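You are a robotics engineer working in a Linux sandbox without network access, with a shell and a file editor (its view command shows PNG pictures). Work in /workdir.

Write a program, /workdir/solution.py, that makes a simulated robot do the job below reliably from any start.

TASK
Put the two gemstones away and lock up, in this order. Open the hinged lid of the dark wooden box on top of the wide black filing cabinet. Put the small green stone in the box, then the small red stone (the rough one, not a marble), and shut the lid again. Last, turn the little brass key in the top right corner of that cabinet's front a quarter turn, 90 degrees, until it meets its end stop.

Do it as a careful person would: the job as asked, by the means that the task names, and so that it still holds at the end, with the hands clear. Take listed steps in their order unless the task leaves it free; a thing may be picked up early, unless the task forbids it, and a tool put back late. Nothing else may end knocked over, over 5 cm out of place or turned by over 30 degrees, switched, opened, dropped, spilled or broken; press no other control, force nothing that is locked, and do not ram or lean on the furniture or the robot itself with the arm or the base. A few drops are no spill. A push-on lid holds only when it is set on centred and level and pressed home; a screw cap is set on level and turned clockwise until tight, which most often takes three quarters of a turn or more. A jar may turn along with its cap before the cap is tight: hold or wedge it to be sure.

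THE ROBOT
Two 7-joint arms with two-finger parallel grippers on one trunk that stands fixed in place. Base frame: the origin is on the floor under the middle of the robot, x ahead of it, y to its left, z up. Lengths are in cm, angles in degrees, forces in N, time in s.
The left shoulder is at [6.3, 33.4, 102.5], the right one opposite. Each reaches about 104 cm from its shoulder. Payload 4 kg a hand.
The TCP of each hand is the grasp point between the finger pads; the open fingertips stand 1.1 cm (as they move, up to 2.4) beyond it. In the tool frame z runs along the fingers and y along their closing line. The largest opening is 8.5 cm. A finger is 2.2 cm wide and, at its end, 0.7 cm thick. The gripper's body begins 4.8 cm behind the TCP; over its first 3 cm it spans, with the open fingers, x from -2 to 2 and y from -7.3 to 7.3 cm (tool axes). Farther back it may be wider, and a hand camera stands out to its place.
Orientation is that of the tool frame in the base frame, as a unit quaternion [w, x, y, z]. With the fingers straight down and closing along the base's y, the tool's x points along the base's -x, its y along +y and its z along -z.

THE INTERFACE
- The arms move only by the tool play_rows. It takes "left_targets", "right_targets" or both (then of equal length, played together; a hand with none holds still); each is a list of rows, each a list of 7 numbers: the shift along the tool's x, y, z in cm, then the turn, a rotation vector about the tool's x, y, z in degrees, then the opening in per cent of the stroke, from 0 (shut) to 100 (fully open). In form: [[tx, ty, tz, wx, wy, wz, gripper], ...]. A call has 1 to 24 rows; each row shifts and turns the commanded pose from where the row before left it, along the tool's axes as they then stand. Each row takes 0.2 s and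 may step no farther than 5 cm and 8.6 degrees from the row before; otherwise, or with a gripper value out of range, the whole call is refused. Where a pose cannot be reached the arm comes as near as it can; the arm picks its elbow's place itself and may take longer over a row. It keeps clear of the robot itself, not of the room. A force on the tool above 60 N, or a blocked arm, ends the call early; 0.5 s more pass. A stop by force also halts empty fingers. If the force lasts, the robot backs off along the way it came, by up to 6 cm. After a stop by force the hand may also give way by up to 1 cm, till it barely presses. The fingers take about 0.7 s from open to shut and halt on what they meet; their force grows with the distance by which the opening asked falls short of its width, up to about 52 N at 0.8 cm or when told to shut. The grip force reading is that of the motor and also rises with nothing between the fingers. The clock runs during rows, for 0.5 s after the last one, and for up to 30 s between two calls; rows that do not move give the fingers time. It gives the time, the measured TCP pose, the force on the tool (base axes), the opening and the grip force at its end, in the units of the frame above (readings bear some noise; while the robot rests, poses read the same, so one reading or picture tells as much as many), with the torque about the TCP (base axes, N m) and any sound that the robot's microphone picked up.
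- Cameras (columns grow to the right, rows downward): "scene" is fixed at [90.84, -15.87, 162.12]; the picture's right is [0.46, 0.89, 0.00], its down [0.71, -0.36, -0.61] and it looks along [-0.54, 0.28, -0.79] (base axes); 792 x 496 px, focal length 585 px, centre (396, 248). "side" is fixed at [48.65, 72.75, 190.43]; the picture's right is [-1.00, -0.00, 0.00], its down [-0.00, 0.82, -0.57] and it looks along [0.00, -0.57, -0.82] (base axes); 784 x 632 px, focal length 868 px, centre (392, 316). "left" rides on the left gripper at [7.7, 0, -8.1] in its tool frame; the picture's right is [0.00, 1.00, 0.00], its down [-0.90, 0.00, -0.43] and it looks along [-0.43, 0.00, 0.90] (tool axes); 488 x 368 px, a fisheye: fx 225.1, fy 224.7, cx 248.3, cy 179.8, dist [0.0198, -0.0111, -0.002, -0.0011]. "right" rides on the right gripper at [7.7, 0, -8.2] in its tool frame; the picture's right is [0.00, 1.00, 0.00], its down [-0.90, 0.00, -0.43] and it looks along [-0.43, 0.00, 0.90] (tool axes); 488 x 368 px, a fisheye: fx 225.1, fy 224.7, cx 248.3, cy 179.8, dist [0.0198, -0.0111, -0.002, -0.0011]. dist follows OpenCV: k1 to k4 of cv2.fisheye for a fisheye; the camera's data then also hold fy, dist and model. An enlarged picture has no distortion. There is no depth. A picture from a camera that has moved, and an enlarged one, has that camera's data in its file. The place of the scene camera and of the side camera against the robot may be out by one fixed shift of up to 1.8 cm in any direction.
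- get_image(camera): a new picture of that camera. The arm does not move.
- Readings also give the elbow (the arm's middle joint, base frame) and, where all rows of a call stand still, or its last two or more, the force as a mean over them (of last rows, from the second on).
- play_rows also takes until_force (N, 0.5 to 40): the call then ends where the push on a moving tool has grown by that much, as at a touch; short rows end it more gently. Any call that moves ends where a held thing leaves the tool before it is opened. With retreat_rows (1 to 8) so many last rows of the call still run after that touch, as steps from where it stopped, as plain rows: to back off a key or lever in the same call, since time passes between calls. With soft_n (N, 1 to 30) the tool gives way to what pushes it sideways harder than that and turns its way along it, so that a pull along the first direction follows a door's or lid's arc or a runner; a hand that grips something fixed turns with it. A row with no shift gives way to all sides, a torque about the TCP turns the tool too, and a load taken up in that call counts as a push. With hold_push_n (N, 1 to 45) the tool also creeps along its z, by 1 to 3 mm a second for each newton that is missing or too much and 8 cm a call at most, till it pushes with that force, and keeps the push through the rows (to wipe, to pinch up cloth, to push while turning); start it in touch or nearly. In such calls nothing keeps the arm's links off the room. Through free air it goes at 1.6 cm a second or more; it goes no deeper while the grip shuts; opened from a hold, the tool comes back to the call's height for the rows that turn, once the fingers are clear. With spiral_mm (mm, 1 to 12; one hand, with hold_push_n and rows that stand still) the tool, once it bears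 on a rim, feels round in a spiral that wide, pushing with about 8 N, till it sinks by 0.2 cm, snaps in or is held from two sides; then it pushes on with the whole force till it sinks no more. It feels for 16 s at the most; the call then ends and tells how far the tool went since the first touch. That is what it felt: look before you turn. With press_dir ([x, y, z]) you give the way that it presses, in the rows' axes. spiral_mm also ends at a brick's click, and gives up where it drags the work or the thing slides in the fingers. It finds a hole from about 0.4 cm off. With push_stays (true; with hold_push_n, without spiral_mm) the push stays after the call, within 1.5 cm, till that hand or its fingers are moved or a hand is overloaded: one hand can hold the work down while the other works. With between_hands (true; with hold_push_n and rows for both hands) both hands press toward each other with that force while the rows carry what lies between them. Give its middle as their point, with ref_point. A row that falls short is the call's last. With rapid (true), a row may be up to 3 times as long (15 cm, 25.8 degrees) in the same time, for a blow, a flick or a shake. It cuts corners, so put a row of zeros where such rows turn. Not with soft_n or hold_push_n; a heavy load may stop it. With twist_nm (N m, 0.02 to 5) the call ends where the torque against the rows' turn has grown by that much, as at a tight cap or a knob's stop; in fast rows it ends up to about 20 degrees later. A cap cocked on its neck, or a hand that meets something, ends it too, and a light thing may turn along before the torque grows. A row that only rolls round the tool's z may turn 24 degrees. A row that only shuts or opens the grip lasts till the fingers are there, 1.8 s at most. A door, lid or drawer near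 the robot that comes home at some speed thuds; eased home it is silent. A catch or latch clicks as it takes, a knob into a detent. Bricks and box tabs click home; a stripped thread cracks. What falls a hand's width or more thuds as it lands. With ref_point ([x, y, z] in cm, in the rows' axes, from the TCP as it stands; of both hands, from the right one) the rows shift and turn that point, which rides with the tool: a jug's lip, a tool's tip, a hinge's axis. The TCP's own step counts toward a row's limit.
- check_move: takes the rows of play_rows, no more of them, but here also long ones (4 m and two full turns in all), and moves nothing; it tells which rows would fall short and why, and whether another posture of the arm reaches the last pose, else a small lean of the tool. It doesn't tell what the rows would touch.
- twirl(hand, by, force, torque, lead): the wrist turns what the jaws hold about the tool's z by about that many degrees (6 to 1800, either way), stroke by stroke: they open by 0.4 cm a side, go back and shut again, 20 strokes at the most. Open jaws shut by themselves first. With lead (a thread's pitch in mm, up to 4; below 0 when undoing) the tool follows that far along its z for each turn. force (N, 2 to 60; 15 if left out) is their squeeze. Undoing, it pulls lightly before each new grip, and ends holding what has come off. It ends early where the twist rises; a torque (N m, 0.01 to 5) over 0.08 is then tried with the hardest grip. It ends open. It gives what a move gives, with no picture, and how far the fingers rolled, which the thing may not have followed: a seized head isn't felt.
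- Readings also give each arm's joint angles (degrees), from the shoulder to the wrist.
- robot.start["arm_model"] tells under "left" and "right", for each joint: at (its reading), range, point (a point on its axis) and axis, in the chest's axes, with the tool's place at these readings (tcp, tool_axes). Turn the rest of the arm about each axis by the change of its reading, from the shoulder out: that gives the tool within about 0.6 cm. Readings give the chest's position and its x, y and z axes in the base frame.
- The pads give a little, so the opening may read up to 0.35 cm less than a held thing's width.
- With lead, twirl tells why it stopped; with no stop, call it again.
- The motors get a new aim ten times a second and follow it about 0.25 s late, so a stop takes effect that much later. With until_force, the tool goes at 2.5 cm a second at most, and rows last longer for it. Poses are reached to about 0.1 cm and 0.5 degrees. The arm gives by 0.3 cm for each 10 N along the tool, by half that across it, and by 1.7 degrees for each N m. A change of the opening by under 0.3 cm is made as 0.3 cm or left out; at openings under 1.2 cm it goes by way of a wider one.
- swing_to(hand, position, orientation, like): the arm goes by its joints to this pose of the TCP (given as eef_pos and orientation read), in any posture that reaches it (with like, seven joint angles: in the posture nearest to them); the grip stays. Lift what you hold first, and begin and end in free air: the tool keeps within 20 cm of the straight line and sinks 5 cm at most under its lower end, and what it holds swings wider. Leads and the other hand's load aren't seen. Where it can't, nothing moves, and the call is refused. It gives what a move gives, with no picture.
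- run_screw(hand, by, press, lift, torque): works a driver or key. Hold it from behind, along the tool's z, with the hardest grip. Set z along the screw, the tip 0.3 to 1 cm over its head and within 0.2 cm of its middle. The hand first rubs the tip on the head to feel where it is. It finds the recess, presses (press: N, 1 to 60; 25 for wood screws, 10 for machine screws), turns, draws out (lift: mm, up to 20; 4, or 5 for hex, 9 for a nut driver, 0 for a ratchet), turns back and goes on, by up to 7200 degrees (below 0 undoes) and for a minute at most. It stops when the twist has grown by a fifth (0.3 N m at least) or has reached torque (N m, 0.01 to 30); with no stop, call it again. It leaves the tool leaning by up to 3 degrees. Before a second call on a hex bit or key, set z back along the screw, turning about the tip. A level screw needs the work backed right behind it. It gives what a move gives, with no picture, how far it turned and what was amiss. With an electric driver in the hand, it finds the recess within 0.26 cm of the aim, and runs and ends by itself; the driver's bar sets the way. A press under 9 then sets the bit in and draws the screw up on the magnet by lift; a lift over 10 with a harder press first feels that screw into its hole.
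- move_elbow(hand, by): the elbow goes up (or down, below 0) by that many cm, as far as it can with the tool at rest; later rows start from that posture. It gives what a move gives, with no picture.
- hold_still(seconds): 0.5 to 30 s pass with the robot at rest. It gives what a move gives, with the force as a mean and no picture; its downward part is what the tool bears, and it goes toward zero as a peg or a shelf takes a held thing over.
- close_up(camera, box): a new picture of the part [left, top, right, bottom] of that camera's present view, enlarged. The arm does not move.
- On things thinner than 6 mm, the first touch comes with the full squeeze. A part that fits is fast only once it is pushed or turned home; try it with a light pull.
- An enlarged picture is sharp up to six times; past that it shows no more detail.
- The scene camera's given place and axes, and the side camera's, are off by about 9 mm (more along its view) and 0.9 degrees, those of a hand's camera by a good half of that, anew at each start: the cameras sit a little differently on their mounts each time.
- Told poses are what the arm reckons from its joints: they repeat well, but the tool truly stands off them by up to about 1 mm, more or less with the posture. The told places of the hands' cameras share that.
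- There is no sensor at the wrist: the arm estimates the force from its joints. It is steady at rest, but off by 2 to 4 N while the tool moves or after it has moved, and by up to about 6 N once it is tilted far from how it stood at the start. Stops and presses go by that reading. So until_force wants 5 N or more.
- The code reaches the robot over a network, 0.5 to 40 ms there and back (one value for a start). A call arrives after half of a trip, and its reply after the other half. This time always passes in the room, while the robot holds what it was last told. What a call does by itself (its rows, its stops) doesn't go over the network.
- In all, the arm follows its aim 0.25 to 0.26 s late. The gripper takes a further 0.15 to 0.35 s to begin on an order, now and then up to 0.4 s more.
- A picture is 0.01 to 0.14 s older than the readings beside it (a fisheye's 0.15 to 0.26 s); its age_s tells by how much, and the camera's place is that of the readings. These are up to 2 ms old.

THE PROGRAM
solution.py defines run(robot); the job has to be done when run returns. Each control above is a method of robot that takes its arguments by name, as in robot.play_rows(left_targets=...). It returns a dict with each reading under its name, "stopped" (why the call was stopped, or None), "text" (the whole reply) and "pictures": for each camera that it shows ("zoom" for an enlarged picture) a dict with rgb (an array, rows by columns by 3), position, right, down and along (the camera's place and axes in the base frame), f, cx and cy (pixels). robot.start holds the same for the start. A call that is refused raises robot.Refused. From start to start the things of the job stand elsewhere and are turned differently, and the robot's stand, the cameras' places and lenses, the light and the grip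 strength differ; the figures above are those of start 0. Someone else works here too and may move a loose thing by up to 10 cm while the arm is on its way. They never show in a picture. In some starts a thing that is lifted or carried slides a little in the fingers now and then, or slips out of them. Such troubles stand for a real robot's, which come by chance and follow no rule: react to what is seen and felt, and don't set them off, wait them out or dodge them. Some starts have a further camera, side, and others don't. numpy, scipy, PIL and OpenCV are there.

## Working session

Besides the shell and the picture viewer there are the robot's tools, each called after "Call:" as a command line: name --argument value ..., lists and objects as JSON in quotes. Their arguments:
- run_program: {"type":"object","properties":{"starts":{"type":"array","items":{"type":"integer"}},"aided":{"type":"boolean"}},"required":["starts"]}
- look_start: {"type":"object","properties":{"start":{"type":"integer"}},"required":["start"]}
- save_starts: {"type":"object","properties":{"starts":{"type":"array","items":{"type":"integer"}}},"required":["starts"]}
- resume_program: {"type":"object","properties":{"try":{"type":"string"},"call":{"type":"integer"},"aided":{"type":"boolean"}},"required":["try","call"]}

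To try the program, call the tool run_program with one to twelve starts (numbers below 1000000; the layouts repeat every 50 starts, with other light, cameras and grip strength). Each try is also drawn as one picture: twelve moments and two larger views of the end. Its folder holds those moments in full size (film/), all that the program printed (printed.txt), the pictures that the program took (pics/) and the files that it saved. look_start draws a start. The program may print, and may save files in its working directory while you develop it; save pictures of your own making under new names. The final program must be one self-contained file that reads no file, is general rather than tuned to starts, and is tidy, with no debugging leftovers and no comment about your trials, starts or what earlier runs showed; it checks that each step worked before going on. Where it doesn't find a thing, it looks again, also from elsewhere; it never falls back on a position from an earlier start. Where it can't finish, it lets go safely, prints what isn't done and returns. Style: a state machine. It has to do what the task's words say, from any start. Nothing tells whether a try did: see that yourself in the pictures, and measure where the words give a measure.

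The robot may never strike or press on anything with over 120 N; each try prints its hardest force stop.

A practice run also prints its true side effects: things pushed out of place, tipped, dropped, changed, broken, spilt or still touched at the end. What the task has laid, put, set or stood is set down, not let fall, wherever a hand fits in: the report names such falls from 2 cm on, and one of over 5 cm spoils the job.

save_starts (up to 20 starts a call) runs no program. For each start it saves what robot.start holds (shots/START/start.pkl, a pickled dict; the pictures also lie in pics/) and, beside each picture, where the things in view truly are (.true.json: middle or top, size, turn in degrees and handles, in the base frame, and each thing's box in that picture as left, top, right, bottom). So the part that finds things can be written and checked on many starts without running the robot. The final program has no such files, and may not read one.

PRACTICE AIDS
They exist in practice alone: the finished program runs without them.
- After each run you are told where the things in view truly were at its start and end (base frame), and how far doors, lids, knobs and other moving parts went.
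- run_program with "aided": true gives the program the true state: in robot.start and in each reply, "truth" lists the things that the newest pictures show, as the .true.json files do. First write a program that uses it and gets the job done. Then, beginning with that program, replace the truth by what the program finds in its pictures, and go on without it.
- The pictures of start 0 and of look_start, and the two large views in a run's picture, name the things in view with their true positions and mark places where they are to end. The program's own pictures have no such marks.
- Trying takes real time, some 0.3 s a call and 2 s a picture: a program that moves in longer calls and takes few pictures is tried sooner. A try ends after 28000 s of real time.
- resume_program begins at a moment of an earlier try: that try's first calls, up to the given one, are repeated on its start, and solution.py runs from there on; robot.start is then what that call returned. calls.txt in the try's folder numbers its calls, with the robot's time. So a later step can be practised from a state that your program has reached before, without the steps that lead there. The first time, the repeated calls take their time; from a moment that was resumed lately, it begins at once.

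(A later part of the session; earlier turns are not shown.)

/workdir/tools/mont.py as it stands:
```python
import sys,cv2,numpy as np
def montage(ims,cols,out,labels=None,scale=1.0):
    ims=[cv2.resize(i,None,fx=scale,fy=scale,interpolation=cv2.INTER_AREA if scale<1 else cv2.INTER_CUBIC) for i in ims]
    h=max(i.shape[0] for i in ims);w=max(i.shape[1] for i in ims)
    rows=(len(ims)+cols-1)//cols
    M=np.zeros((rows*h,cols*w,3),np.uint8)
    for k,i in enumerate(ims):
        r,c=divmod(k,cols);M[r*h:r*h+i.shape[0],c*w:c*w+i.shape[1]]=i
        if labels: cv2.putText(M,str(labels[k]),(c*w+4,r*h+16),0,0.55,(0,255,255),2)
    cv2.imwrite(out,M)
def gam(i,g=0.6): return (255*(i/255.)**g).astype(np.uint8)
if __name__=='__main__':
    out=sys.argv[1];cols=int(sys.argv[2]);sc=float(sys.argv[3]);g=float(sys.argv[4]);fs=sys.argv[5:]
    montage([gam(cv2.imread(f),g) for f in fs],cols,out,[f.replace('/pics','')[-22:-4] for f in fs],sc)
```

View /workdir/view/m1.png

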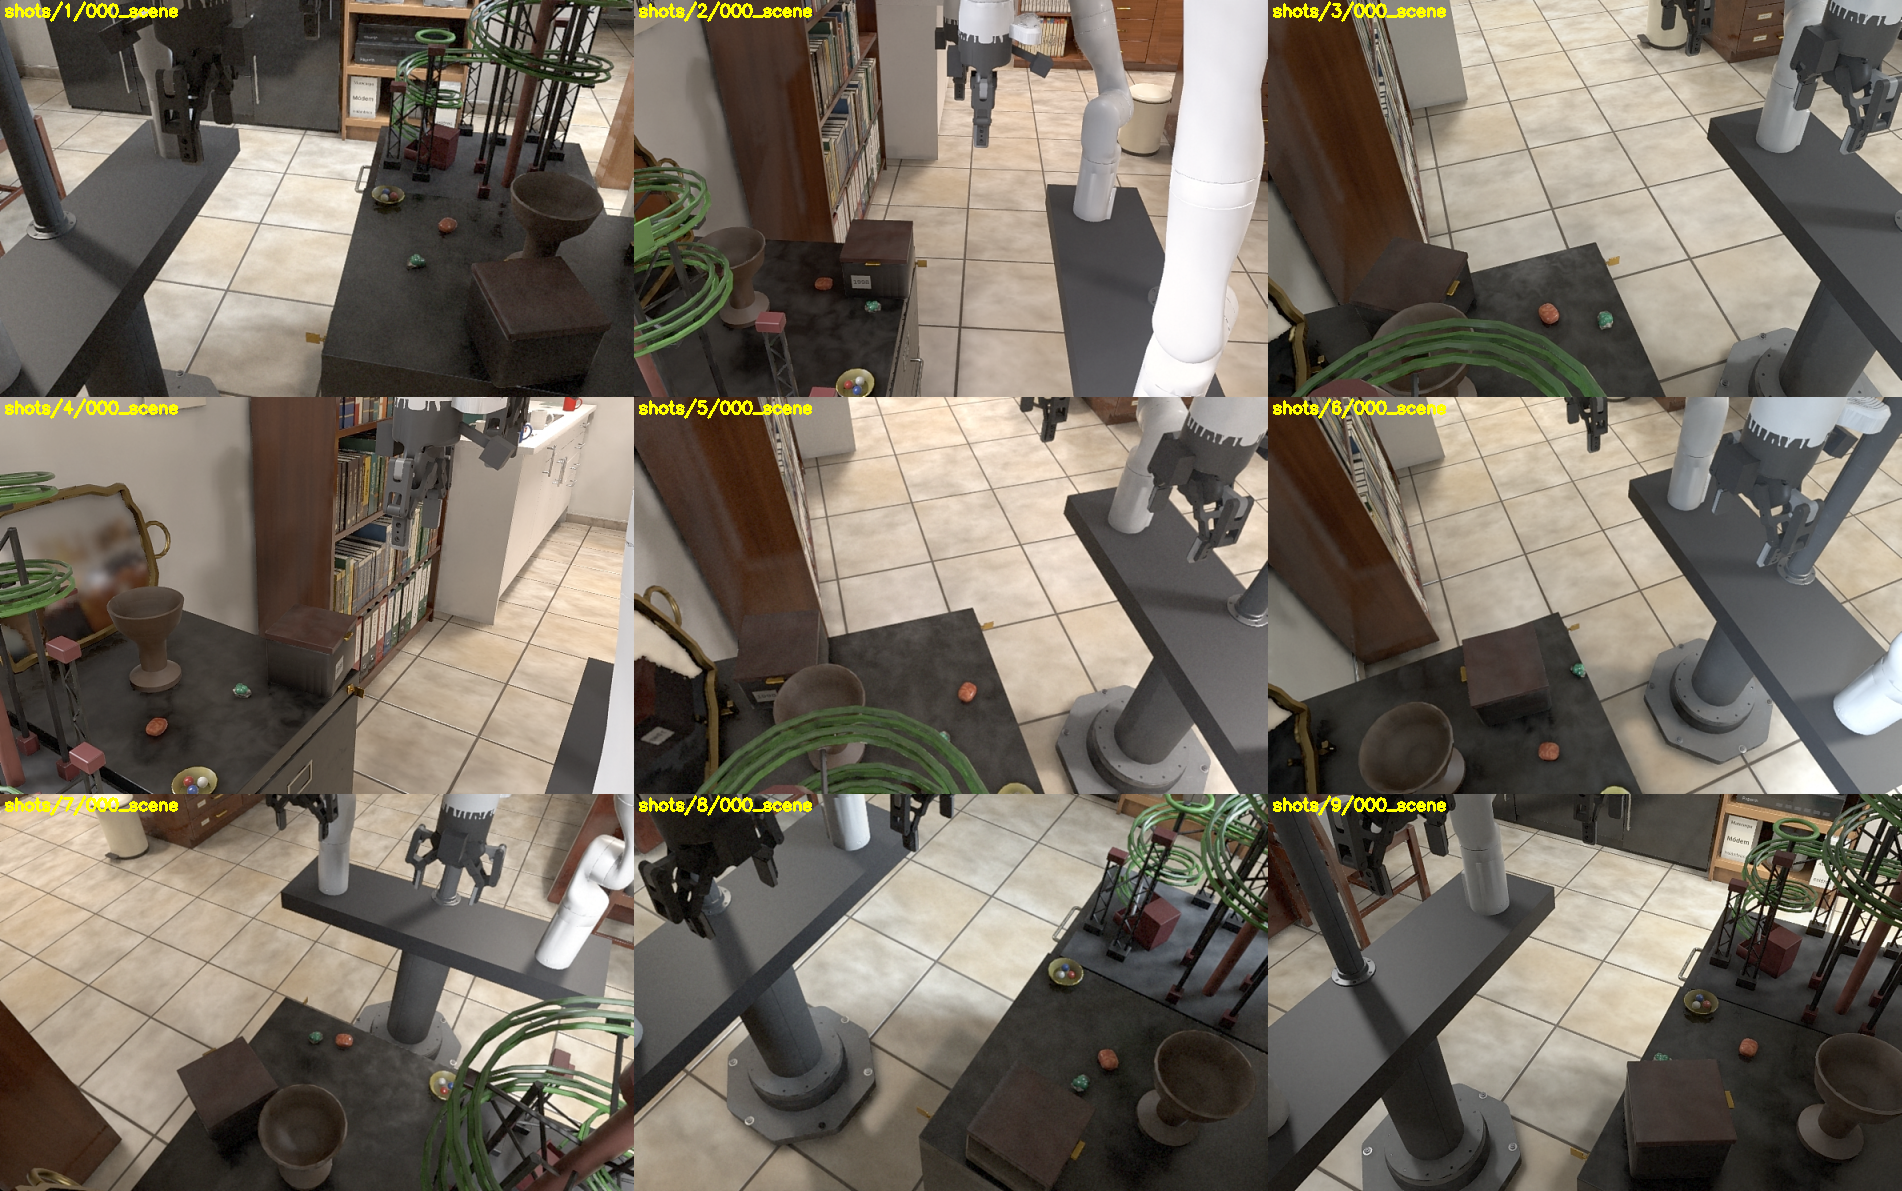

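View /workdir/view/m2.png

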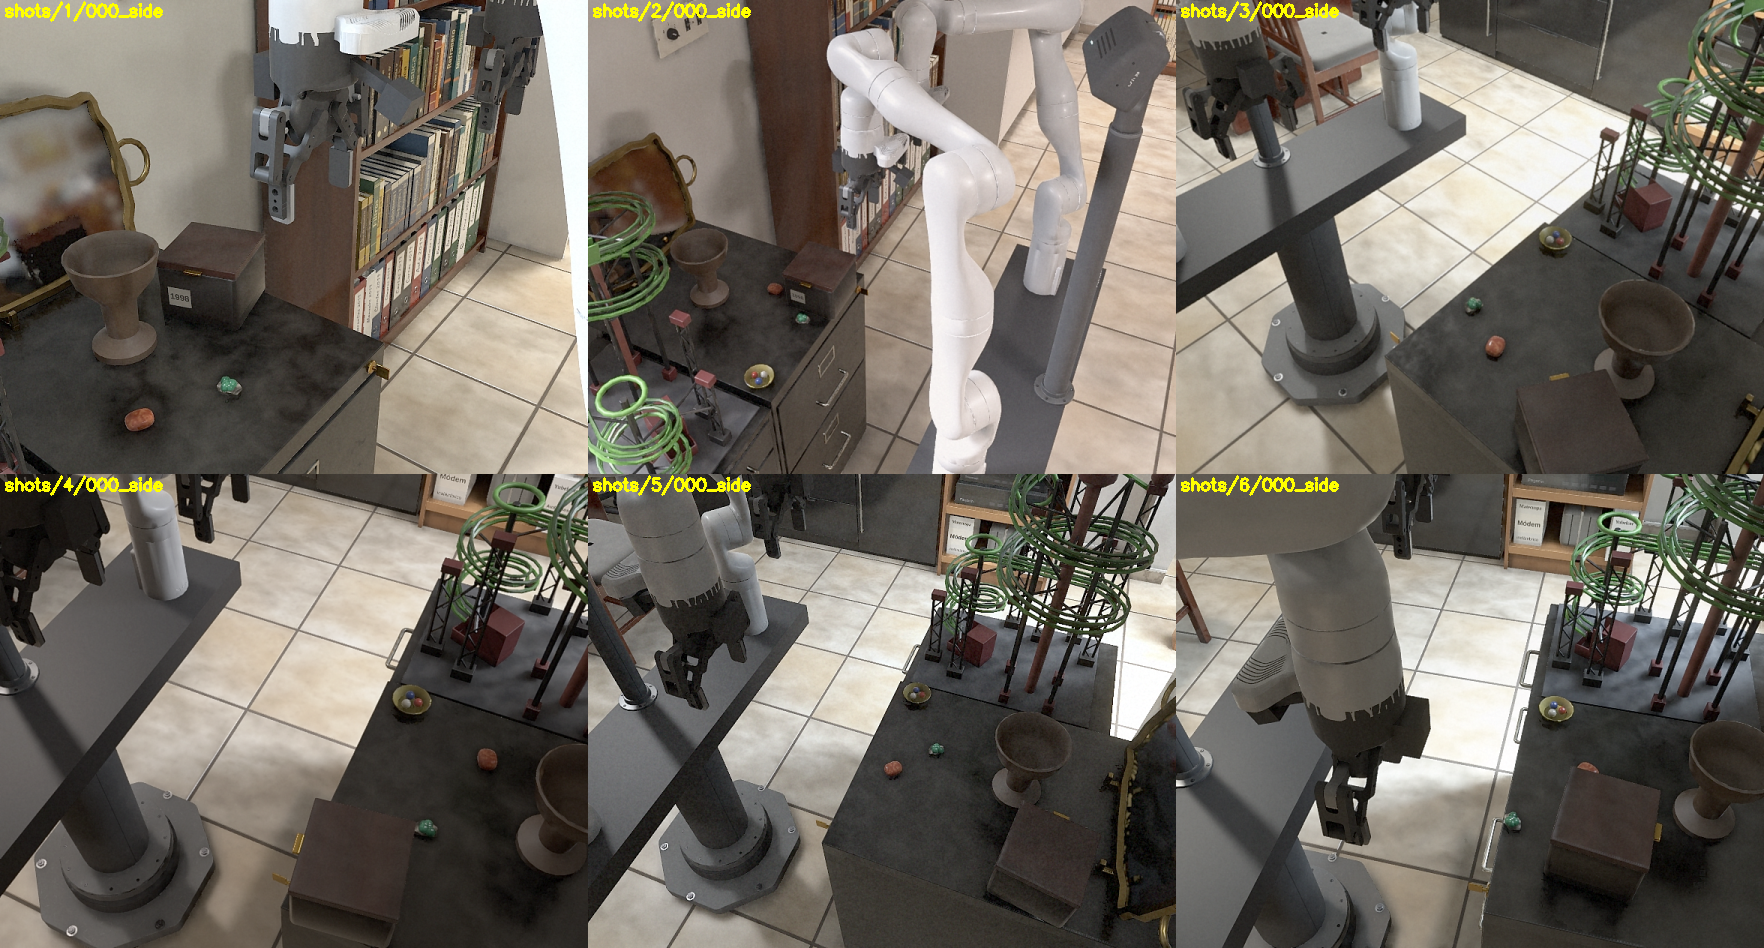

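```bash
cd /workdir; cat > tools/base.py <<'E'
import time, pickle
import numpy as np, cv2
from scipy.spatial.transform import Rotation as Rot

def q2R(q): return Rot.from_quat([q[1],q[2],q[3],q[0]]).as_matrix()
def R2q(R):
    x,y,z,w=Rot.from_matrix(R).as_quat(); return [float(w),float(x),float(y),float(z)]
def rv(v): return Rot.from_rotvec(np.asarray(v,float),degrees=True).as_matrix()
def unit(v): v=np.asarray(v,float); return v/np.linalg.norm(v)
DOWN=np.diag([-1.,1,-1])
def frame(z,x):
    z=unit(z); x=unit(np.asarray(x,float)-np.dot(x,z)*z); return np.column_stack([x,np.cross(z,x),z])
class B:
    def __init__(s,robot):
        s.r=robot; s.last=robot.start; s.grip={'left':100,'right':100}; s.log=[]
        s.truth={t['name']:t for t in robot.start.get('truth',[])} if isinstance(robot.start.get('truth',[]),list) else robot.start['truth']
    def up(s,r):
        if 'left_eef_pos' in r or 'right_eef_pos' in r: s.last={**s.last,**r}
        for t in r.get('truth',[]) or []: s.truth[t['name']]=t
        return r
    def pose(s,h): return np.array(s.last[h+'_eef_pos']),q2R(s.last[h+'_orientation'])
    def rows(s,h,wps,step=4.,turn=7.,grip=None):
        p,R=s.pose(h); rows=[]
        g=s.grip[h] if grip is None else grip
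        s.grip[h]=g
        for P,Q in wps:
            P=np.asarray(P,float); w=Rot.from_matrix(R.T@Q).as_rotvec(degrees=True)
            n=max(1,int(np.ceil(max(np.linalg.norm(P-p)/step,np.linalg.norm(w)/turn))))
            d=(P-p)/n
            for i in range(n):
                rows.append([*(R.T@d),*(w/n),g]); R=R@rv(w/n)
            p=P
        return [[float(x) for x in r] for r in rows]
    def go(s,h,wps,step=4.,turn=7.,grip=None,**k):
        rows=s.rows(h,wps,step,turn,grip)
        for i in range(0,len(rows),24):
            r=s.up(s.r.play_rows(**{h+'_targets':rows[i:i+24]},**k))
            if r['stopped']: print('STOP',r['stopped']); break
        p,R=s.pose(h)
        print(h,'t',r['time_s'],'err',np.round(p-wps[-1][0],2),np.round(Rot.from_matrix(R.T@wps[-1][1]).as_rotvec(degrees=True),1),'F',r[h+'_contact_force'],'T',r[h+'_wrist_torque'],'gap',r[h+'_finger_gap'],'q',r[h+'_joint angles'],r.get('sound'))
        return r
    def setgrip(s,h,g):
        s.grip[h]=g
        r=s.up(s.r.play_rows(**{h+'_targets':[[0,0,0,0,0,0,g]]})); print('grip',g,r[h+'_finger_gap'],r[h+'_gripper_force'],r['stopped']); return r
    def img(s,c): return s.up(s.r.get_image(camera=c))['pictures'][c]
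    def zoom(s,c,P,half,pic=None):
        pic=pic or s.img(c); u,v=project(pic,np.asarray(P,float)); H,W=pic['rgb'].shape[:2]
        box=[int(max(0,u-half)),int(max(0,v-half*.75)),int(min(W,u+half)),int(min(H,v+half*.75))]
        try: r=s.up(s.r.close_up(camera=c,box=box))
        except Exception as e: print('zoom refused',e); return None
        return r['pictures']['zoom']
def project(pic,P):
    d=np.asarray(P,float)-pic['position']; x=d@pic['right']; y=d@pic['down']; z=d@pic['along']
    if pic.get('model')=='fisheye':
        r=np.hypot(x,y)+1e-9; th=np.arctan2(r,z); k=pic['dist']; t2=th*th
        s=th*(1+t2*(k[0]+t2*(k[1]+t2*(k[2]+t2*k[3]))))/r
        return np.stack([pic['cx']+pic['f']*x*s,pic['cy']+pic['fy']*y*s],-1)
    return np.stack([pic['cx']+pic['f']*x/z,pic['cy']+pic.get('fy',pic['f'])*y/z],-1)
E
cat > tools/e1.py <<'E'
def run(robot):
    b=B(robot); print(robot.start.get('truth'))
    T=b.truth; box=np.array(T['keepsake box']['centre']); h=np.array(T['keepsake box lid']['handles'][0]); key=np.array(T['filing cabinet key']['centre'])
    r=b.go('right',[([56,-10,105],DOWN)]); print(r['text']); print(r.keys())
    pic=b.img('right')
    z=b.zoom('right',box+[0,0,5],70,pic); print({k:(v if k!='rgb' else v.shape) for k,v in z.items()})
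    z=b.zoom('right',key,30,pic); print({k:(v if k!='rgb' else v.shape) for k,v in z.items()})
    b.zoom('right',h,30,pic)
    for c in ('scene','side'):
        pic=b.img(c)
        z=b.zoom(c,key,30,pic)
        if z: print({k:(v if k!='rgb' else v.shape) for k,v in z.items()})
        b.zoom(c,box,90,pic)
        b.zoom(c,[56,-10,113],120,pic)
    R=frame([1,0,-.6],[0,0,1])
    print(robot.check_move(right_targets=b.rows('right',[([40,-20,90],frame([1,0,0],[0,0,-1]))],400,300))['text'])
    print(robot.check_move(right_targets=b.rows('right',[(key,frame([1,0,0],[0,0,-1]))],400,300)))
E
cat tools/base.py tools/e1.py > solution.py
```

```text
(no output)
```

Call:
run_program --starts '[4]' --aided true

```text
start 4: the program ran to its end; ended at 3 s after 15 calls; force stops 0; side effects: none; picture: runs/003_start4/film.png
truly, at the start (base frame, cm): keepsake box lid middle [63.8, -11.7, 82.8], turned to -0.0 degrees (shut 0.0, open 100.0); malachite stone middle [71.2, 1.9, 72.9], turned -2.0 degrees; keepsake box middle [63.8, -11.7, 77.0], turned -81.0 degrees; jasper stone middle [76.7, 18.3, 72.9], turned 107.0 degrees; filing cabinet key middle [53.9, -13.5, 70.1], turned to -0.0 degrees (shut 0.0, open 90.0)
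truly, at the end (base frame, cm): keepsake box lid middle [63.8, -11.7, 82.8], turned to -0.0 degrees (shut 0.0, open 100.0); malachite stone middle [71.2, 1.9, 72.9], turned -2.0 degrees; keepsake box middle [63.8, -11.7, 77.0], turned -81.0 degrees; jasper stone middle [76.7, 18.3, 72.9], turned 107.0 degrees; filing cabinet key middle [53.9, -13.5, 70.1], turned to -0.0 degrees (shut 0.0, open 90.0)
truly, parts that move: keepsake box lid turns from 0 (shut) to 100 (open) degrees: -0 at the start, -0 to -0 on the way, -0 at the end; filing cabinet key turns from 0 (shut) to 90 (open) degrees: -0 at the start, -0 to -0 on the way, -0 at the end
pos', 'right_orientation', 'right_contact_force', 'right_wrist_torque', 'right_finger_gap', 'right_gripper_force', 'right_joint angles', 'right_elbow', "right joints allow a turn about the tool's z of", 'chest position', 'chest axes', 'truth', 'pictures'])
{'position': array([ 48.51, -10.03, 113.3 ]), 'right': array([-3.e-04,  1.e+00,  1.e-04]), 'down': array([9.047e-01, 2.000e-04, 4.261e-01]), 'along': array([ 4.261e-01,  2.000e-04, -9.047e-01]), 'f': 743.2, 'cx': 285.6, 'cy': 234.0, 'age_s': 0.201, 'rgb': (488, 488, 3)}
{'position': array([ 48.48, -10.02, 113.27]), 'right': array([-3.e-04,  1.e+00, -4.e-04]), 'down': array([9.047e-01, 5.000e-04, 4.261e-01]), 'along': array([ 4.261e-01, -3.000e-04, -9.047e-01]), 'f': 1706.7, 'cx': 402.2, 'cy': 816.0, 'age_s': 0.208, 'rgb': (488, 488, 3)}
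{'position': array([ 15.36,  66.94, 135.51]), 'right': array([-0.8516, -0.5242,  0.    ]), 'down': array([-0.23  ,  0.3735, -0.8987]), 'along': array([ 0.4711, -0.7653, -0.4387]), 'f': 7510.3, 'cx': -243.3, 'cy': -1124.3, 'age_s': 0.021, 'rgb': (496, 792, 3)}
{'position': array([ 71.61, -48.08, 159.43]), 'right': array([0.9125, 0.409 , 0.    ]), 'down': array([ 0.3169, -0.7071, -0.6321]), 'along': array([-0.2585,  0.5768, -0.7749]), 'f': 10741.2, 'cx': 627.2, 'cy': -2708.9, 'age_s': 0.029, 'rgb': (632, 784, 3)}
right hand would fall short: row 1 (row 1: joint 4 at its end (1 is at the shoulder); short by 9.0 cm and 34.0 degrees; no clear posture reaches the last pose from here; it does with the tool turned by [0.0, 0.0, -15.0] degrees about the base axes)
{'stopped': None, 'text': 'every row is in reach', 'every row is in reach': '', 'truth': [{'name': 'keepsake box lid', 'centre': [63.8, -11.7, 82.8], 'handles': [[56.2, -12.9, 82.5]], 'moves': 'turns', 'axis': [-0.15, 0.99, 0.0], 'pivot': [70.7, -10.6, 82.1], 'now': -0.0, 'shut_open': [0.0, 100.0]}, {'name': 'malachite stone', 'centre': [71.2, 1.9, 72.9], 'size': [3.5, 2.7, 1.9], 'yaw': -2.0, 'tilt': 0, 'foot_top_z': [72.0, 73.9]}, {'name': 'keepsake box', 'centre': [63.8, -11.7, 77.0], 'size': [14.0, 14.0, 10.0], 'yaw': -81.0, 'tilt': 0, 'foot_top_z': [72.0, 82.0]}, {'name': 'jasper stone', 'centre': [76.7, 18.3, 72.9], 'size': [4.0, 3.1, 1.8], 'yaw': 107.0, 'tilt': 0, 'foot_top_z': [72.0, 73.8]}, {'name': 'filing cabinet key', 'centre': [53.9, -13.5, 70.1], 'handles': [[53.5, -13.5, 70.1]], 'moves': 'turns', 'axis': [1.0, 0.0, 0.0], 'pivot': [55.5, -13.5, 70.1], 'now': -0.0, 'shut_open': [0.0, 90.0]}], 'pictures': {}}
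```

```bash
cd /workdir; ls runs/003_start4 runs/003_start4/pics; cat runs/003_start4/printed.txt | cut -c1-400 | head -40; cat runs/003_start4/calls.txt | cut -c1-200; python3 tools/mont.py view/m1.png 4 0.62 0.7 $(ls runs/003_start4/pics/*.png | grep -v 000_)
```

```text
runs/003_start4:
calls.txt
film
film.png
pics
printed.txt
solution.py

runs/003_start4/pics:
000_left.json
000_left.png
000_right.json
000_right.png
000_scene.json
000_scene.png
000_side.json
000_side.png
002_right.json
002_right.png
003_zoom.json
003_zoom.png
004_zoom.json
004_zoom.png
005_zoom.json
005_zoom.png
006_scene.json
006_scene.png
007_zoom.json
007_zoom.png
008_zoom.json
008_zoom.png
009_zoom.json
009_zoom.png
010_side.json
010_side.png
011_zoom.json
011_zoom.png
012_zoom.json
012_zoom.png
013_zoom.json
013_zoom.png
[{'name': 'keepsake box lid', 'centre': [63.8, -11.7, 82.8], 'handles': [[56.2, -12.9, 82.5]], 'moves': 'turns', 'axis': [-0.15, 0.99, 0.0], 'pivot': [70.7, -10.6, 82.1], 'now': -0.0, 'shut_open': [0.0, 100.0]}, {'name': 'malachite stone', 'centre': [71.2, 1.9, 72.9], 'size': [3.5, 2.7, 1.9], 'yaw': -2.0, 'tilt': 0, 'foot_top_z': [72.0, 73.9]}, {'name': 'keepsake box', 'centre': [63.8, -11.7, 77.0
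right t 2.0 err [0.06 0.02 0.04] [ 0.  -0.3  0. ] F [0.1, 0.0, -0.1] T [0.08, 0.1, 0.09] gap 8.5 q [26.2, 34.4, 3.6, 57.8, -2.1, 88.1, 156.8] None
time_s: 2.0
left_eef_pos: [36.47, 9.02, 114.09]
left_orientation: [0.0, 0.0, 1.0, 0.0]
left_contact_force: [0.9, -0.8, 1.0]
left_wrist_torque: [0.07, 0.15, 0.04]
left_finger_gap: 8.5
left_gripper_force: 0.1
left_joint angles: [32.6, 10.3, -6.8, 77.7, 1.2, 92.0, 140.8]
left_elbow: [12.49, 29.5, 143.9]
right_eef_pos: [56.06, -9.98, 105.04]
right_orientation: [-0.003, 0.0, 1.0, 0.0]
right_contact_force: [0.1, 0.0, -0.1]
right_wrist_torque: [0.08, 0.1, 0.09]
right_finger_gap: 8.5
right_gripper_force: 0.1
right_joint angles: [26.2, 34.4, 3.6, 57.8, -2.1, 88.1, 156.8]
right_elbow: [27.59, -23.01, 137.2]
right joints allow a turn about the tool's z of: [360.0, -20.0]
chest position: [-0.0, -0.01, 102.48]
chest axes: [[1.0, 0.0, 0.0001], [0.0, 1.0, 0.0], [-0.0001, 0.0, 1.0]]
dict_keys(['stopped', 'text', 'time_s', 'left_eef_pos', 'left_orientation', 'left_contact_force', 'left_wrist_torque', 'left_finger_gap', 'left_gripper_force', 'left_joint angles', 'left_elbow', 'right_eef_pos', 'right_orientation', 'right_contact_force', 'right_wrist_torque', 'right_finger_gap', 'right_gripper_force', 'right_joint angles', 'right_elbow', "right joints allow a turn about the tool'
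{'position': array([ 48.51, -10.03, 113.3 ]), 'right': array([-3.e-04,  1.e+00,  1.e-04]), 'down': array([9.047e-01, 2.000e-04, 4.261e-01]), 'along': array([ 4.261e-01,  2.000e-04, -9.047e-01]), 'f': 743.2, 'cx': 285.6, 'cy': 234.0, 'age_s': 0.201, 'rgb': (488, 488, 3)}
{'position': array([ 48.48, -10.02, 113.27]), 'right': array([-3.e-04,  1.e+00, -4.e-04]), 'down': array([9.047e-01, 5.000e-04, 4.261e-01]), 'along': array([ 4.261e-01, -3.000e-04, -9.047e-01]), 'f': 1706.7, 'cx': 402.2, 'cy': 816.0, 'age_s': 0.208, 'rgb': (488, 488, 3)}
{'position': array([ 15.36,  66.94, 135.51]), 'right': array([-0.8516, -0.5242,  0.    ]), 'down': array([-0.23  ,  0.3735, -0.8987]), 'along': array([ 0.4711, -0.7653, -0.4387]), 'f': 7510.3, 'cx': -243.3, 'cy': -1124.3, 'age_s': 0.021, 'rgb': (496, 792, 3)}
{'position': array([ 71.61, -48.08, 159.43]), 'right': array([0.9125, 0.409 , 0.    ]), 'down': array([ 0.3169, -0.7071, -0.6321]), 'along': array([-0.2585,  0.5768, -0.7749]), 'f': 10741.2, 'cx': 627.2, 'cy': -2708.9, 'age_s': 0.029, 'rgb': (632, 784, 3)}
right hand would fall short: row 1 (row 1: joint 4 at its end (1 is at the shoulder); short by 9.0 cm and 34.0 degrees; no clear posture reaches the last pose from here; it does with the tool turned by [0.0, 0.0, -15.0] degrees about the base axes)
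{'stopped': None, 'text': 'every row is in reach', 'every row is in reach': '', 'truth': [{'name': 'keepsake box lid', 'centre': [63.8, -11.7, 82.8], 'handles': [[56.2, -12.9, 82.5]], 'moves': 'turns', 'axis': [-0.15, 0.99, 0.0], 'pivot': [70.7, -10.6, 82.1], 'now': -0.0, 'shut_open': [0.0, 100.0]}, {'name': 'malachite stone', 'centre': [71.2, 1.9, 72.9], 'size': [3.5, 2.7, 1.9], 'yaw': -2.0, 'til
1 2.0 s play_rows
2 2.0 s get_image
3 2.0 s close_up
4 2.1 s close_up
5 2.1 s close_up
6 2.2 s get_image
7 2.2 s close_up
8 2.3 s close_up
9 2.3 s close_up
10 2.4 s get_image
11 2.4 s close_up
12 2.5 s close_up
13 2.5 s close_up
14 2.6 s check_move
15 2.6 s check_move
```

View /workdir/view/m1.png

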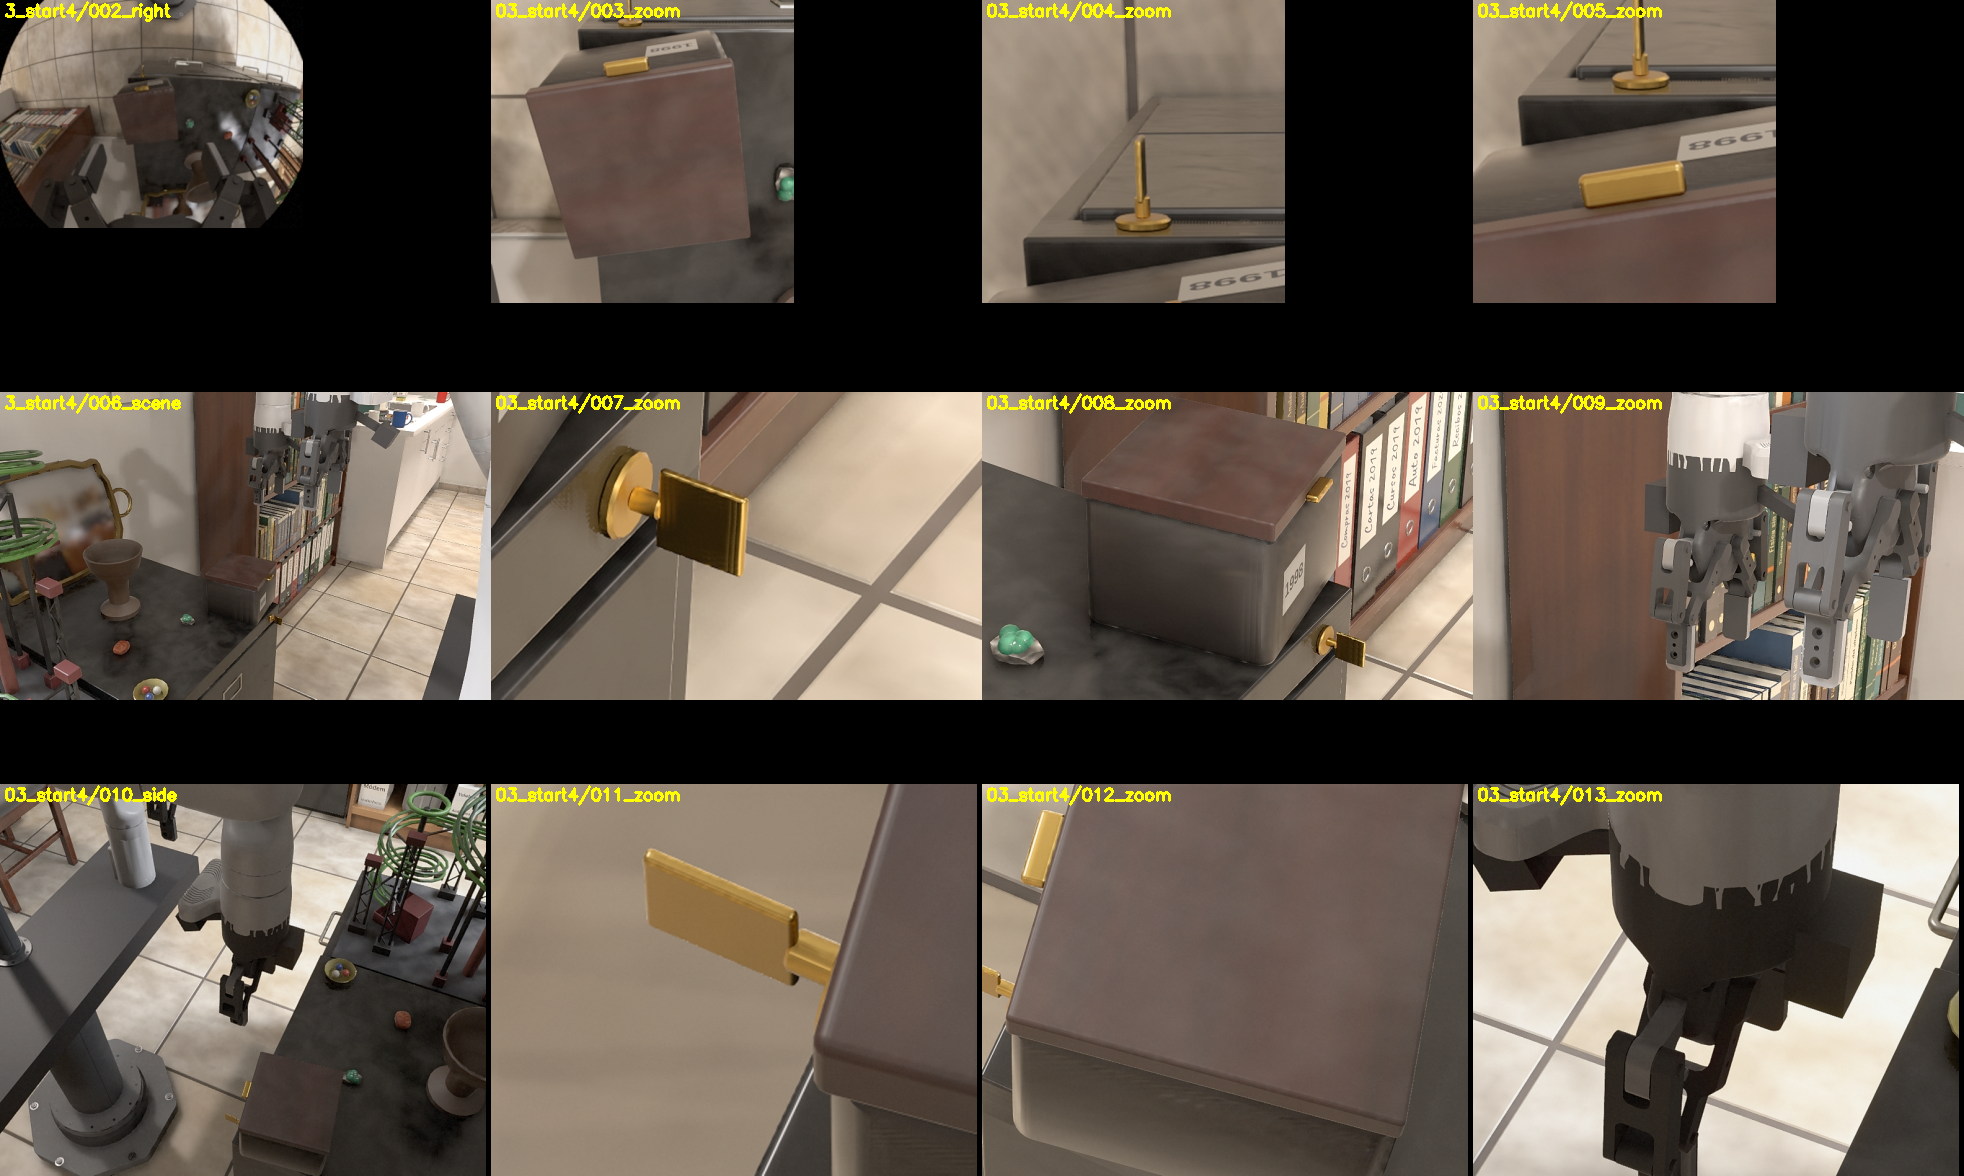

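```bash
cd /workdir; cat > tools/util.py <<'E'
import json,cv2,numpy as np,sys
sys.path.insert(0,'/workdir/tools')
from base import *
from mont import montage,gam
def load(f):
    f=f[:-4] if f.endswith('.png') else f
    p=json.load(open(f+'.json'))
    for k in ('position','right','down','along','dist'):
        if k in p: p[k]=np.array(p[k])
    p['rgb']=cv2.imread(f+'.png')[...,::-1].copy(); return p
def rect(pic,o,eu,ev,ur,vr,ppc,grid=1.0,g=0.7):
    u=np.arange(ur[0],ur[1],1/ppc);v=np.arange(vr[0],vr[1],1/ppc)
    P=np.asarray(o,float)+u[None,:,None]*np.asarray(eu,float)+v[:,None,None]*np.asarray(ev,float)
    uv=project(pic,P).astype(np.float32)
    im=gam(cv2.remap(pic['rgb'],uv[...,0],uv[...,1],cv2.INTER_LINEAR),g)[...,::-1].copy()
    if grid:
        ov=im.copy()
        for a in np.arange(np.ceil(ur[0]/grid)*grid,ur[1],grid):
            x=int(round((a-ur[0])*ppc)); cv2.line(ov,(x,0),(x,im.shape[0]),(255,255,0),1); cv2.putText(im,f'{a:g}',(x+1,im.shape[0]-4),0,.35,(0,255,0),1);cv2.putText(ov,f'{a:g}',(x+1,im.shape[0]-4),0,.35,(0,255,0),1)
        for a in np.arange(np.ceil(vr[0]/grid)*grid,vr[1],grid):
            y=int(round((a-vr[0])*ppc)); cv2.line(ov,(0,y),(im.shape[1],y),(255,255,0),1); cv2.putText(im,f'{a:g}',(1,y-2),0,.35,(0,255,0),1);cv2.putText(ov,f'{a:g}',(1,y-2),0,.35,(0,255,0),1)
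        im=cv2.addWeighted(im,.75,ov,.25,0)
    return im
E
python3 - <<'E'
import sys; sys.path.insert(0,'tools')
from util import *
d='runs/003_start4/pics/'
a=np.radians(-81); ex=np.array([np.cos(a),np.sin(a),0]); ey=np.array([-np.sin(a),np.cos(a),0])
i1=rect(load(d+'003_zoom'),[63.8,-11.7,83.5],ex,ey,(-9,9),(-10,8),30)
i2=rect(load(d+'005_zoom'),[63.8,-11.7,82.7],ex,ey,(-3,3),(-10,-4),90,.5)
i3=rect(load(d+'007_zoom'),[55.5,-13.5,70.1],[-1,0,0],[0,0,-1],(-2,4),(-3,3),90,.5)
montage([i1,i2,i3],3,'view/m1.png')
E
```

```text
(no output)
```

View /workdir/view/m1.png

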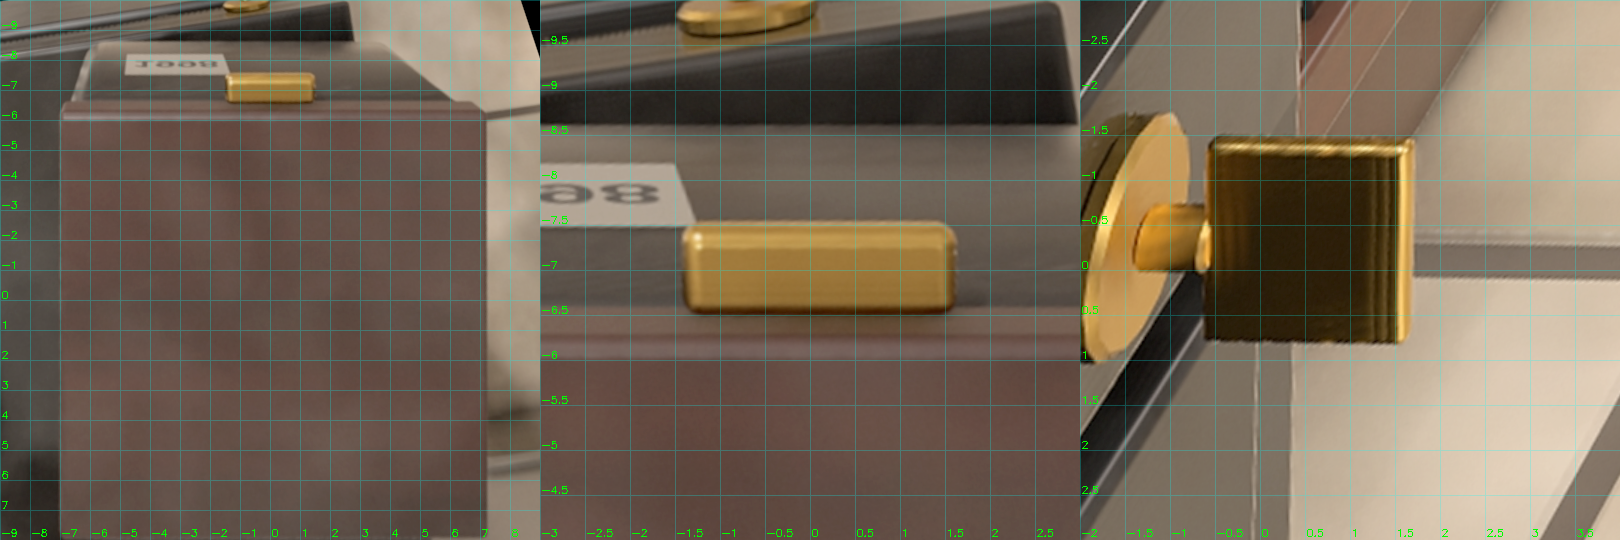

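```bash
cd /workdir; cat > tools/e2.py <<'E'
def show(b):
    b.img('scene')
    T=b.truth; print('   lid',T['keepsake box lid']['now'],'box',T['keepsake box']['centre'],T['keepsake box']['yaw'],T['keepsake box']['tilt'])
def run(robot):
    b=B(robot)
    T=b.truth; box=np.array(T['keepsake box']['centre']); L=T['keepsake box lid']; h=np.array(L['handles'][0]); piv=np.array(L['pivot'])
    out=unit((h-piv)*[1,1,0]); Z=np.array([0,0,1.]); ax=np.cross(out,Z)
    R=frame([0,0,-1],out)
    def tcp(a):
        g=piv+rv(ax*a)@(out*14.85+Z*0.4)
        return g+out*0.65+Z*(2.37-0.4)
    b.go('right',[(tcp(0)+[0,0,12],R)],grip=60)
    b.go('right',[(tcp(0)+[0,0,2],R)],2)
    b.go('right',[(tcp(0),R)],.5,until_force=6)
    pic=b.img('right'); b.zoom('right',h,70,pic)
    b.setgrip('right',0)
    pic=b.img('right'); b.zoom('right',h,70,pic); b.zoom('scene',h,40); b.zoom('side',h,40)
    for a0 in range(0,100,10):
        b.go('right',[(tcp(a),R) for a in np.arange(a0+2,a0+10.1,2)])
        show(b)
        if a0 in(40,90): b.zoom('scene',tcp(a0+10),40); b.zoom('side',tcp(a0+10),40)
    b.setgrip('right',60)
    robot.hold_still(seconds=2); show(b)
    b.go('right',[(tcp(100)+[0,0,6],R)],2); show(b)
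    b.go('right',[(box+[3,0,30],R)],2); show(b)
    pic=b.img('right'); b.zoom('right',box,70,pic);b.zoom('scene',box,90); b.zoom('side',box,120)
E
cat tools/base.py tools/e2.py > solution.py
```

```text
(no output)
```

Call:
run_program --starts '[4]' --aided true

```text
start 4: the program ran to its end; ended at 31 s after 53 calls; force stops 0; side effects: none; picture: runs/004_start4/film.png
truly, at the start (base frame, cm): keepsake box lid middle [63.8, -11.7, 82.8], turned to -0.0 degrees (shut 0.0, open 100.0); malachite stone middle [71.2, 1.9, 72.9], turned -2.0 degrees; keepsake box middle [63.8, -11.7, 77.0], turned -81.0 degrees; jasper stone middle [76.7, 18.3, 72.9], turned 107.0 degrees; filing cabinet key middle [53.9, -13.5, 70.1], turned to -0.0 degrees (shut 0.0, open 90.0)
truly, at the end (base frame, cm): keepsake box lid middle [72.5, -10.4, 89.2], turned to 84.1 degrees (shut 0.0, open 100.0); malachite stone middle [71.2, 1.9, 72.9], turned -2.0 degrees; keepsake box middle [65.6, -11.5, 77.0], turned -81.0 degrees; jasper stone middle [76.7, 18.3, 72.9], turned 107.0 degrees; filing cabinet key middle [53.9, -13.5, 70.1], turned to -0.0 degrees (shut 0.0, open 90.0); coin middle [68.6, -11.0, 72.8], turned -86.0 degrees; coin middle [69.2, -14.9, 72.8], turned -81.0 degrees; coin middle [62.6, -11.9, 72.8], turned -84.0 degrees; coin middle [68.0, -7.0, 72.8], turned -84.0 degrees; coin middle [63.2, -15.9, 72.8], turned -81.0 degrees; coin middle [62.0, -8.0, 72.8], turned -84.0 degrees; clay goblet middle [89.0, 7.0, 80.6], turned 0.0 degrees
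truly, parts that move: keepsake box lid turns from 0 (shut) to 100 (open) degrees: -0 at the start, -0 to 85.3 on the way, 84.1 at the end; filing cabinet key turns from 0 (shut) to 90 (open) degrees: -0 at the start, -0 to -0 on the way, -0 at the end; wide filing cabinet upper drawer slides from 0 (shut) to 496 (open) mm: 0 at the start, 0 to 0 on the way, 0 at the end
, 53.9, 164.1] None
grip 0 3.01 49.7 None
right t 10.0 err [-0.01 -0.04  0.05] [ 0.  -0.2  0. ] F [0.0, -1.1, -2.4] T [0.11, 0.08, -0.08] gap 3.01 q [18.6, 40.2, -5.5, 81.9, 4.1, 58.3, 164.1] None
   lid 10.5 box [63.8, -11.8, 77.0] -81.0 0
right t 11.6 err [-0.03  0.04  0.03] [-0.1  0.3 -0.1] F [-0.6, -0.7, -2.9] T [-0.08, 0.2, -0.04] gap 3.01 q [18.5, 39.1, -5.8, 79.0, 4.3, 61.8, 164.0] None
   lid 20.4 box [63.8, -11.7, 77.0] -81.0 0
right t 13.2 err [-0.01  0.07 -0.04] [ 0.1  0.  -0.1] F [-1.5, 0.2, -1.9] T [0.05, 0.23, -0.08] gap 3.01 q [18.0, 39.3, -6.2, 74.0, 4.2, 66.8, 164.5] None
   lid 30.2 box [63.8, -11.7, 77.0] -81.0 0
right t 14.8 err [ 0.01 -0.04  0.03] [-0.1  0.2  0. ] F [-0.3, 1.3, -1.4] T [-0.25, 0.05, 0.07] gap 3.01 q [17.9, 40.2, -6.2, 68.1, 4.5, 71.7, 164.9] None
   lid 40.7 box [63.8, -11.8, 77.0] -81.0 0
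right t 16.4 err [ 0.02 -0.05 -0.  ] [ 0.1 -0.3  0. ] F [-1.3, 0.2, -3.0] T [-0.22, -0.04, -0.04] gap 3.01 q [17.5, 42.5, -6.4, 60.5, 4.3, 77.5, 165.7] None
   lid 50.6 box [63.8, -11.8, 77.0] -81.0 0
right t 18.2 err [ 0.02  0.02 -0.02] [ 0.1  0.  -0.1] F [-0.2, -0.8, -1.5] T [-0.18, 0.03, -0.11] gap 3.01 q [17.6, 45.2, -6.4, 52.6, 4.5, 82.3, 166.3] None
   lid 60.7 box [63.8, -11.7, 77.0] -81.0 0
right t 19.9 err [-0.05  0.01 -0.06] [ 0.1  0.  -0.1] F [-0.5, 0.8, -4.4] T [-0.19, 0.08, -0.05] gap 3.01 q [17.7, 49.2, -6.3, 42.9, 4.7, 88.1, 167.1] None
   lid 70.4 box [63.7, -11.7, 77.0] -81.0 0
right t 21.5 err [ 0.02 -0.03 -0.01] [-0.1 -0.   0. ] F [-1.5, 0.1, -5.6] T [-0.1, 0.01, -0.01] gap 3.01 q [18.1, 55.1, -5.9, 29.4, 5.0, 95.6, 168.0] None
   lid 80.9 box [63.8, -11.8, 77.0] -81.0 0
right t 23.1 err [ 0.02 -0.    0.11] [-0.   0.2 -0.1] F [0.2, 0.9, -3.6] T [-0.07, 0.04, 0.05] gap 3.01 q [19.0, 67.3, -4.7, 1.9, 4.7, 110.7, 169.9] None
   lid 85.3 box [65.5, -11.5, 77.1] -81.0 1
right t 23.9 err [-2.51 -0.4   0.41] [-0.   0.2 -0.1] F [0.3, 0.9, -3.5] T [-0.13, -0.04, 0.04] gap 3.01 q [19.0, 67.2, -4.7, 2.0, 4.7, 110.6, 169.9] None
   lid 85.3 box [65.5, -11.5, 77.1] -81.0 1
grip 60 5.14 0.1 None
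   lid 84.1 box [65.6, -11.5, 77.0] -81.0 0
right t 28.8 err [-2.5  -0.39 -5.47] [-0.   0.3 -0.1] F [0.0, 1.4, -1.3] T [-0.17, -0.03, 0.02] gap 5.11 q [19.0, 67.3, -4.7, 1.7, 4.7, 110.8, 169.9] None
   lid 84.1 box [65.6, -11.5, 77.0] -81.0 0
right t 30.4 err [ 0.03  0.   -0.05] [-0.1  0.2 -0.1] F [0.7, 0.6, -1.0] T [-0.09, 0.24, 0.01] gap 5.11 q [19.1, 59.6, -4.8, 3.8, 4.7, 116.4, 169.6] None
   lid 84.1 box [65.6, -11.5, 77.0] -81.0 0
```

```bash
cd /workdir; head -c 900 runs/004_start4/printed.txt; python3 tools/mont.py view/m1.png 4 0.5 0.7 $(ls runs/004_start4/pics/*zoom.png | tail -n +2)
```

```text
right t 2.9 err [-0.09 -0.02  0.1 ] [0. 0. 0.] F [0.1, 1.0, 0.1] T [-0.02, 0.1, 0.06] gap 5.11 q [23.4, 33.7, 2.7, 74.8, -1.6, 71.6, 168.4] None
right t 5.4 err [ 0.09  0.03 -0.07] [0. 0. 0.] F [0.5, -0.3, 0.8] T [0.02, 0.18, -0.02] gap 5.11 q [19.1, 40.4, -4.8, 83.1, 3.7, 56.8, 164.3] None
right t 6.8 err [ 0.06 -0.03 -0.03] [0. 0. 0.] F [0.3, 0.5, 0.7] T [-0.02, 0.1, -0.02] gap 5.11 q [18.9, 41.8, -4.9, 84.4, 4.1, 53.9, 164.1] None
grip 0 3.01 49.7 None
right t 10.0 err [-0.01 -0.04  0.05] [ 0.  -0.2  0. ] F [0.0, -1.1, -2.4] T [0.11, 0.08, -0.08] gap 3.01 q [18.6, 40.2, -5.5, 81.9, 4.1, 58.3, 164.1] None
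   lid 10.5 box [63.8, -11.8, 77.0] -81.0 0
right t 11.6 err [-0.03  0.04  0.03] [-0.1  0.3 -0.1] F [-0.6, -0.7, -2.9] T [-0.08, 0.2, -0.04] gap 3.01 q [18.5, 39.1, -5.8, 79.0, 4.3, 61.8, 164.0] None
   lid 20.4 box [63.8, -11.7, 77.0] -81.0 0
right t 13.2 err [-0.01  0.07 -0.04] [ 0.
```

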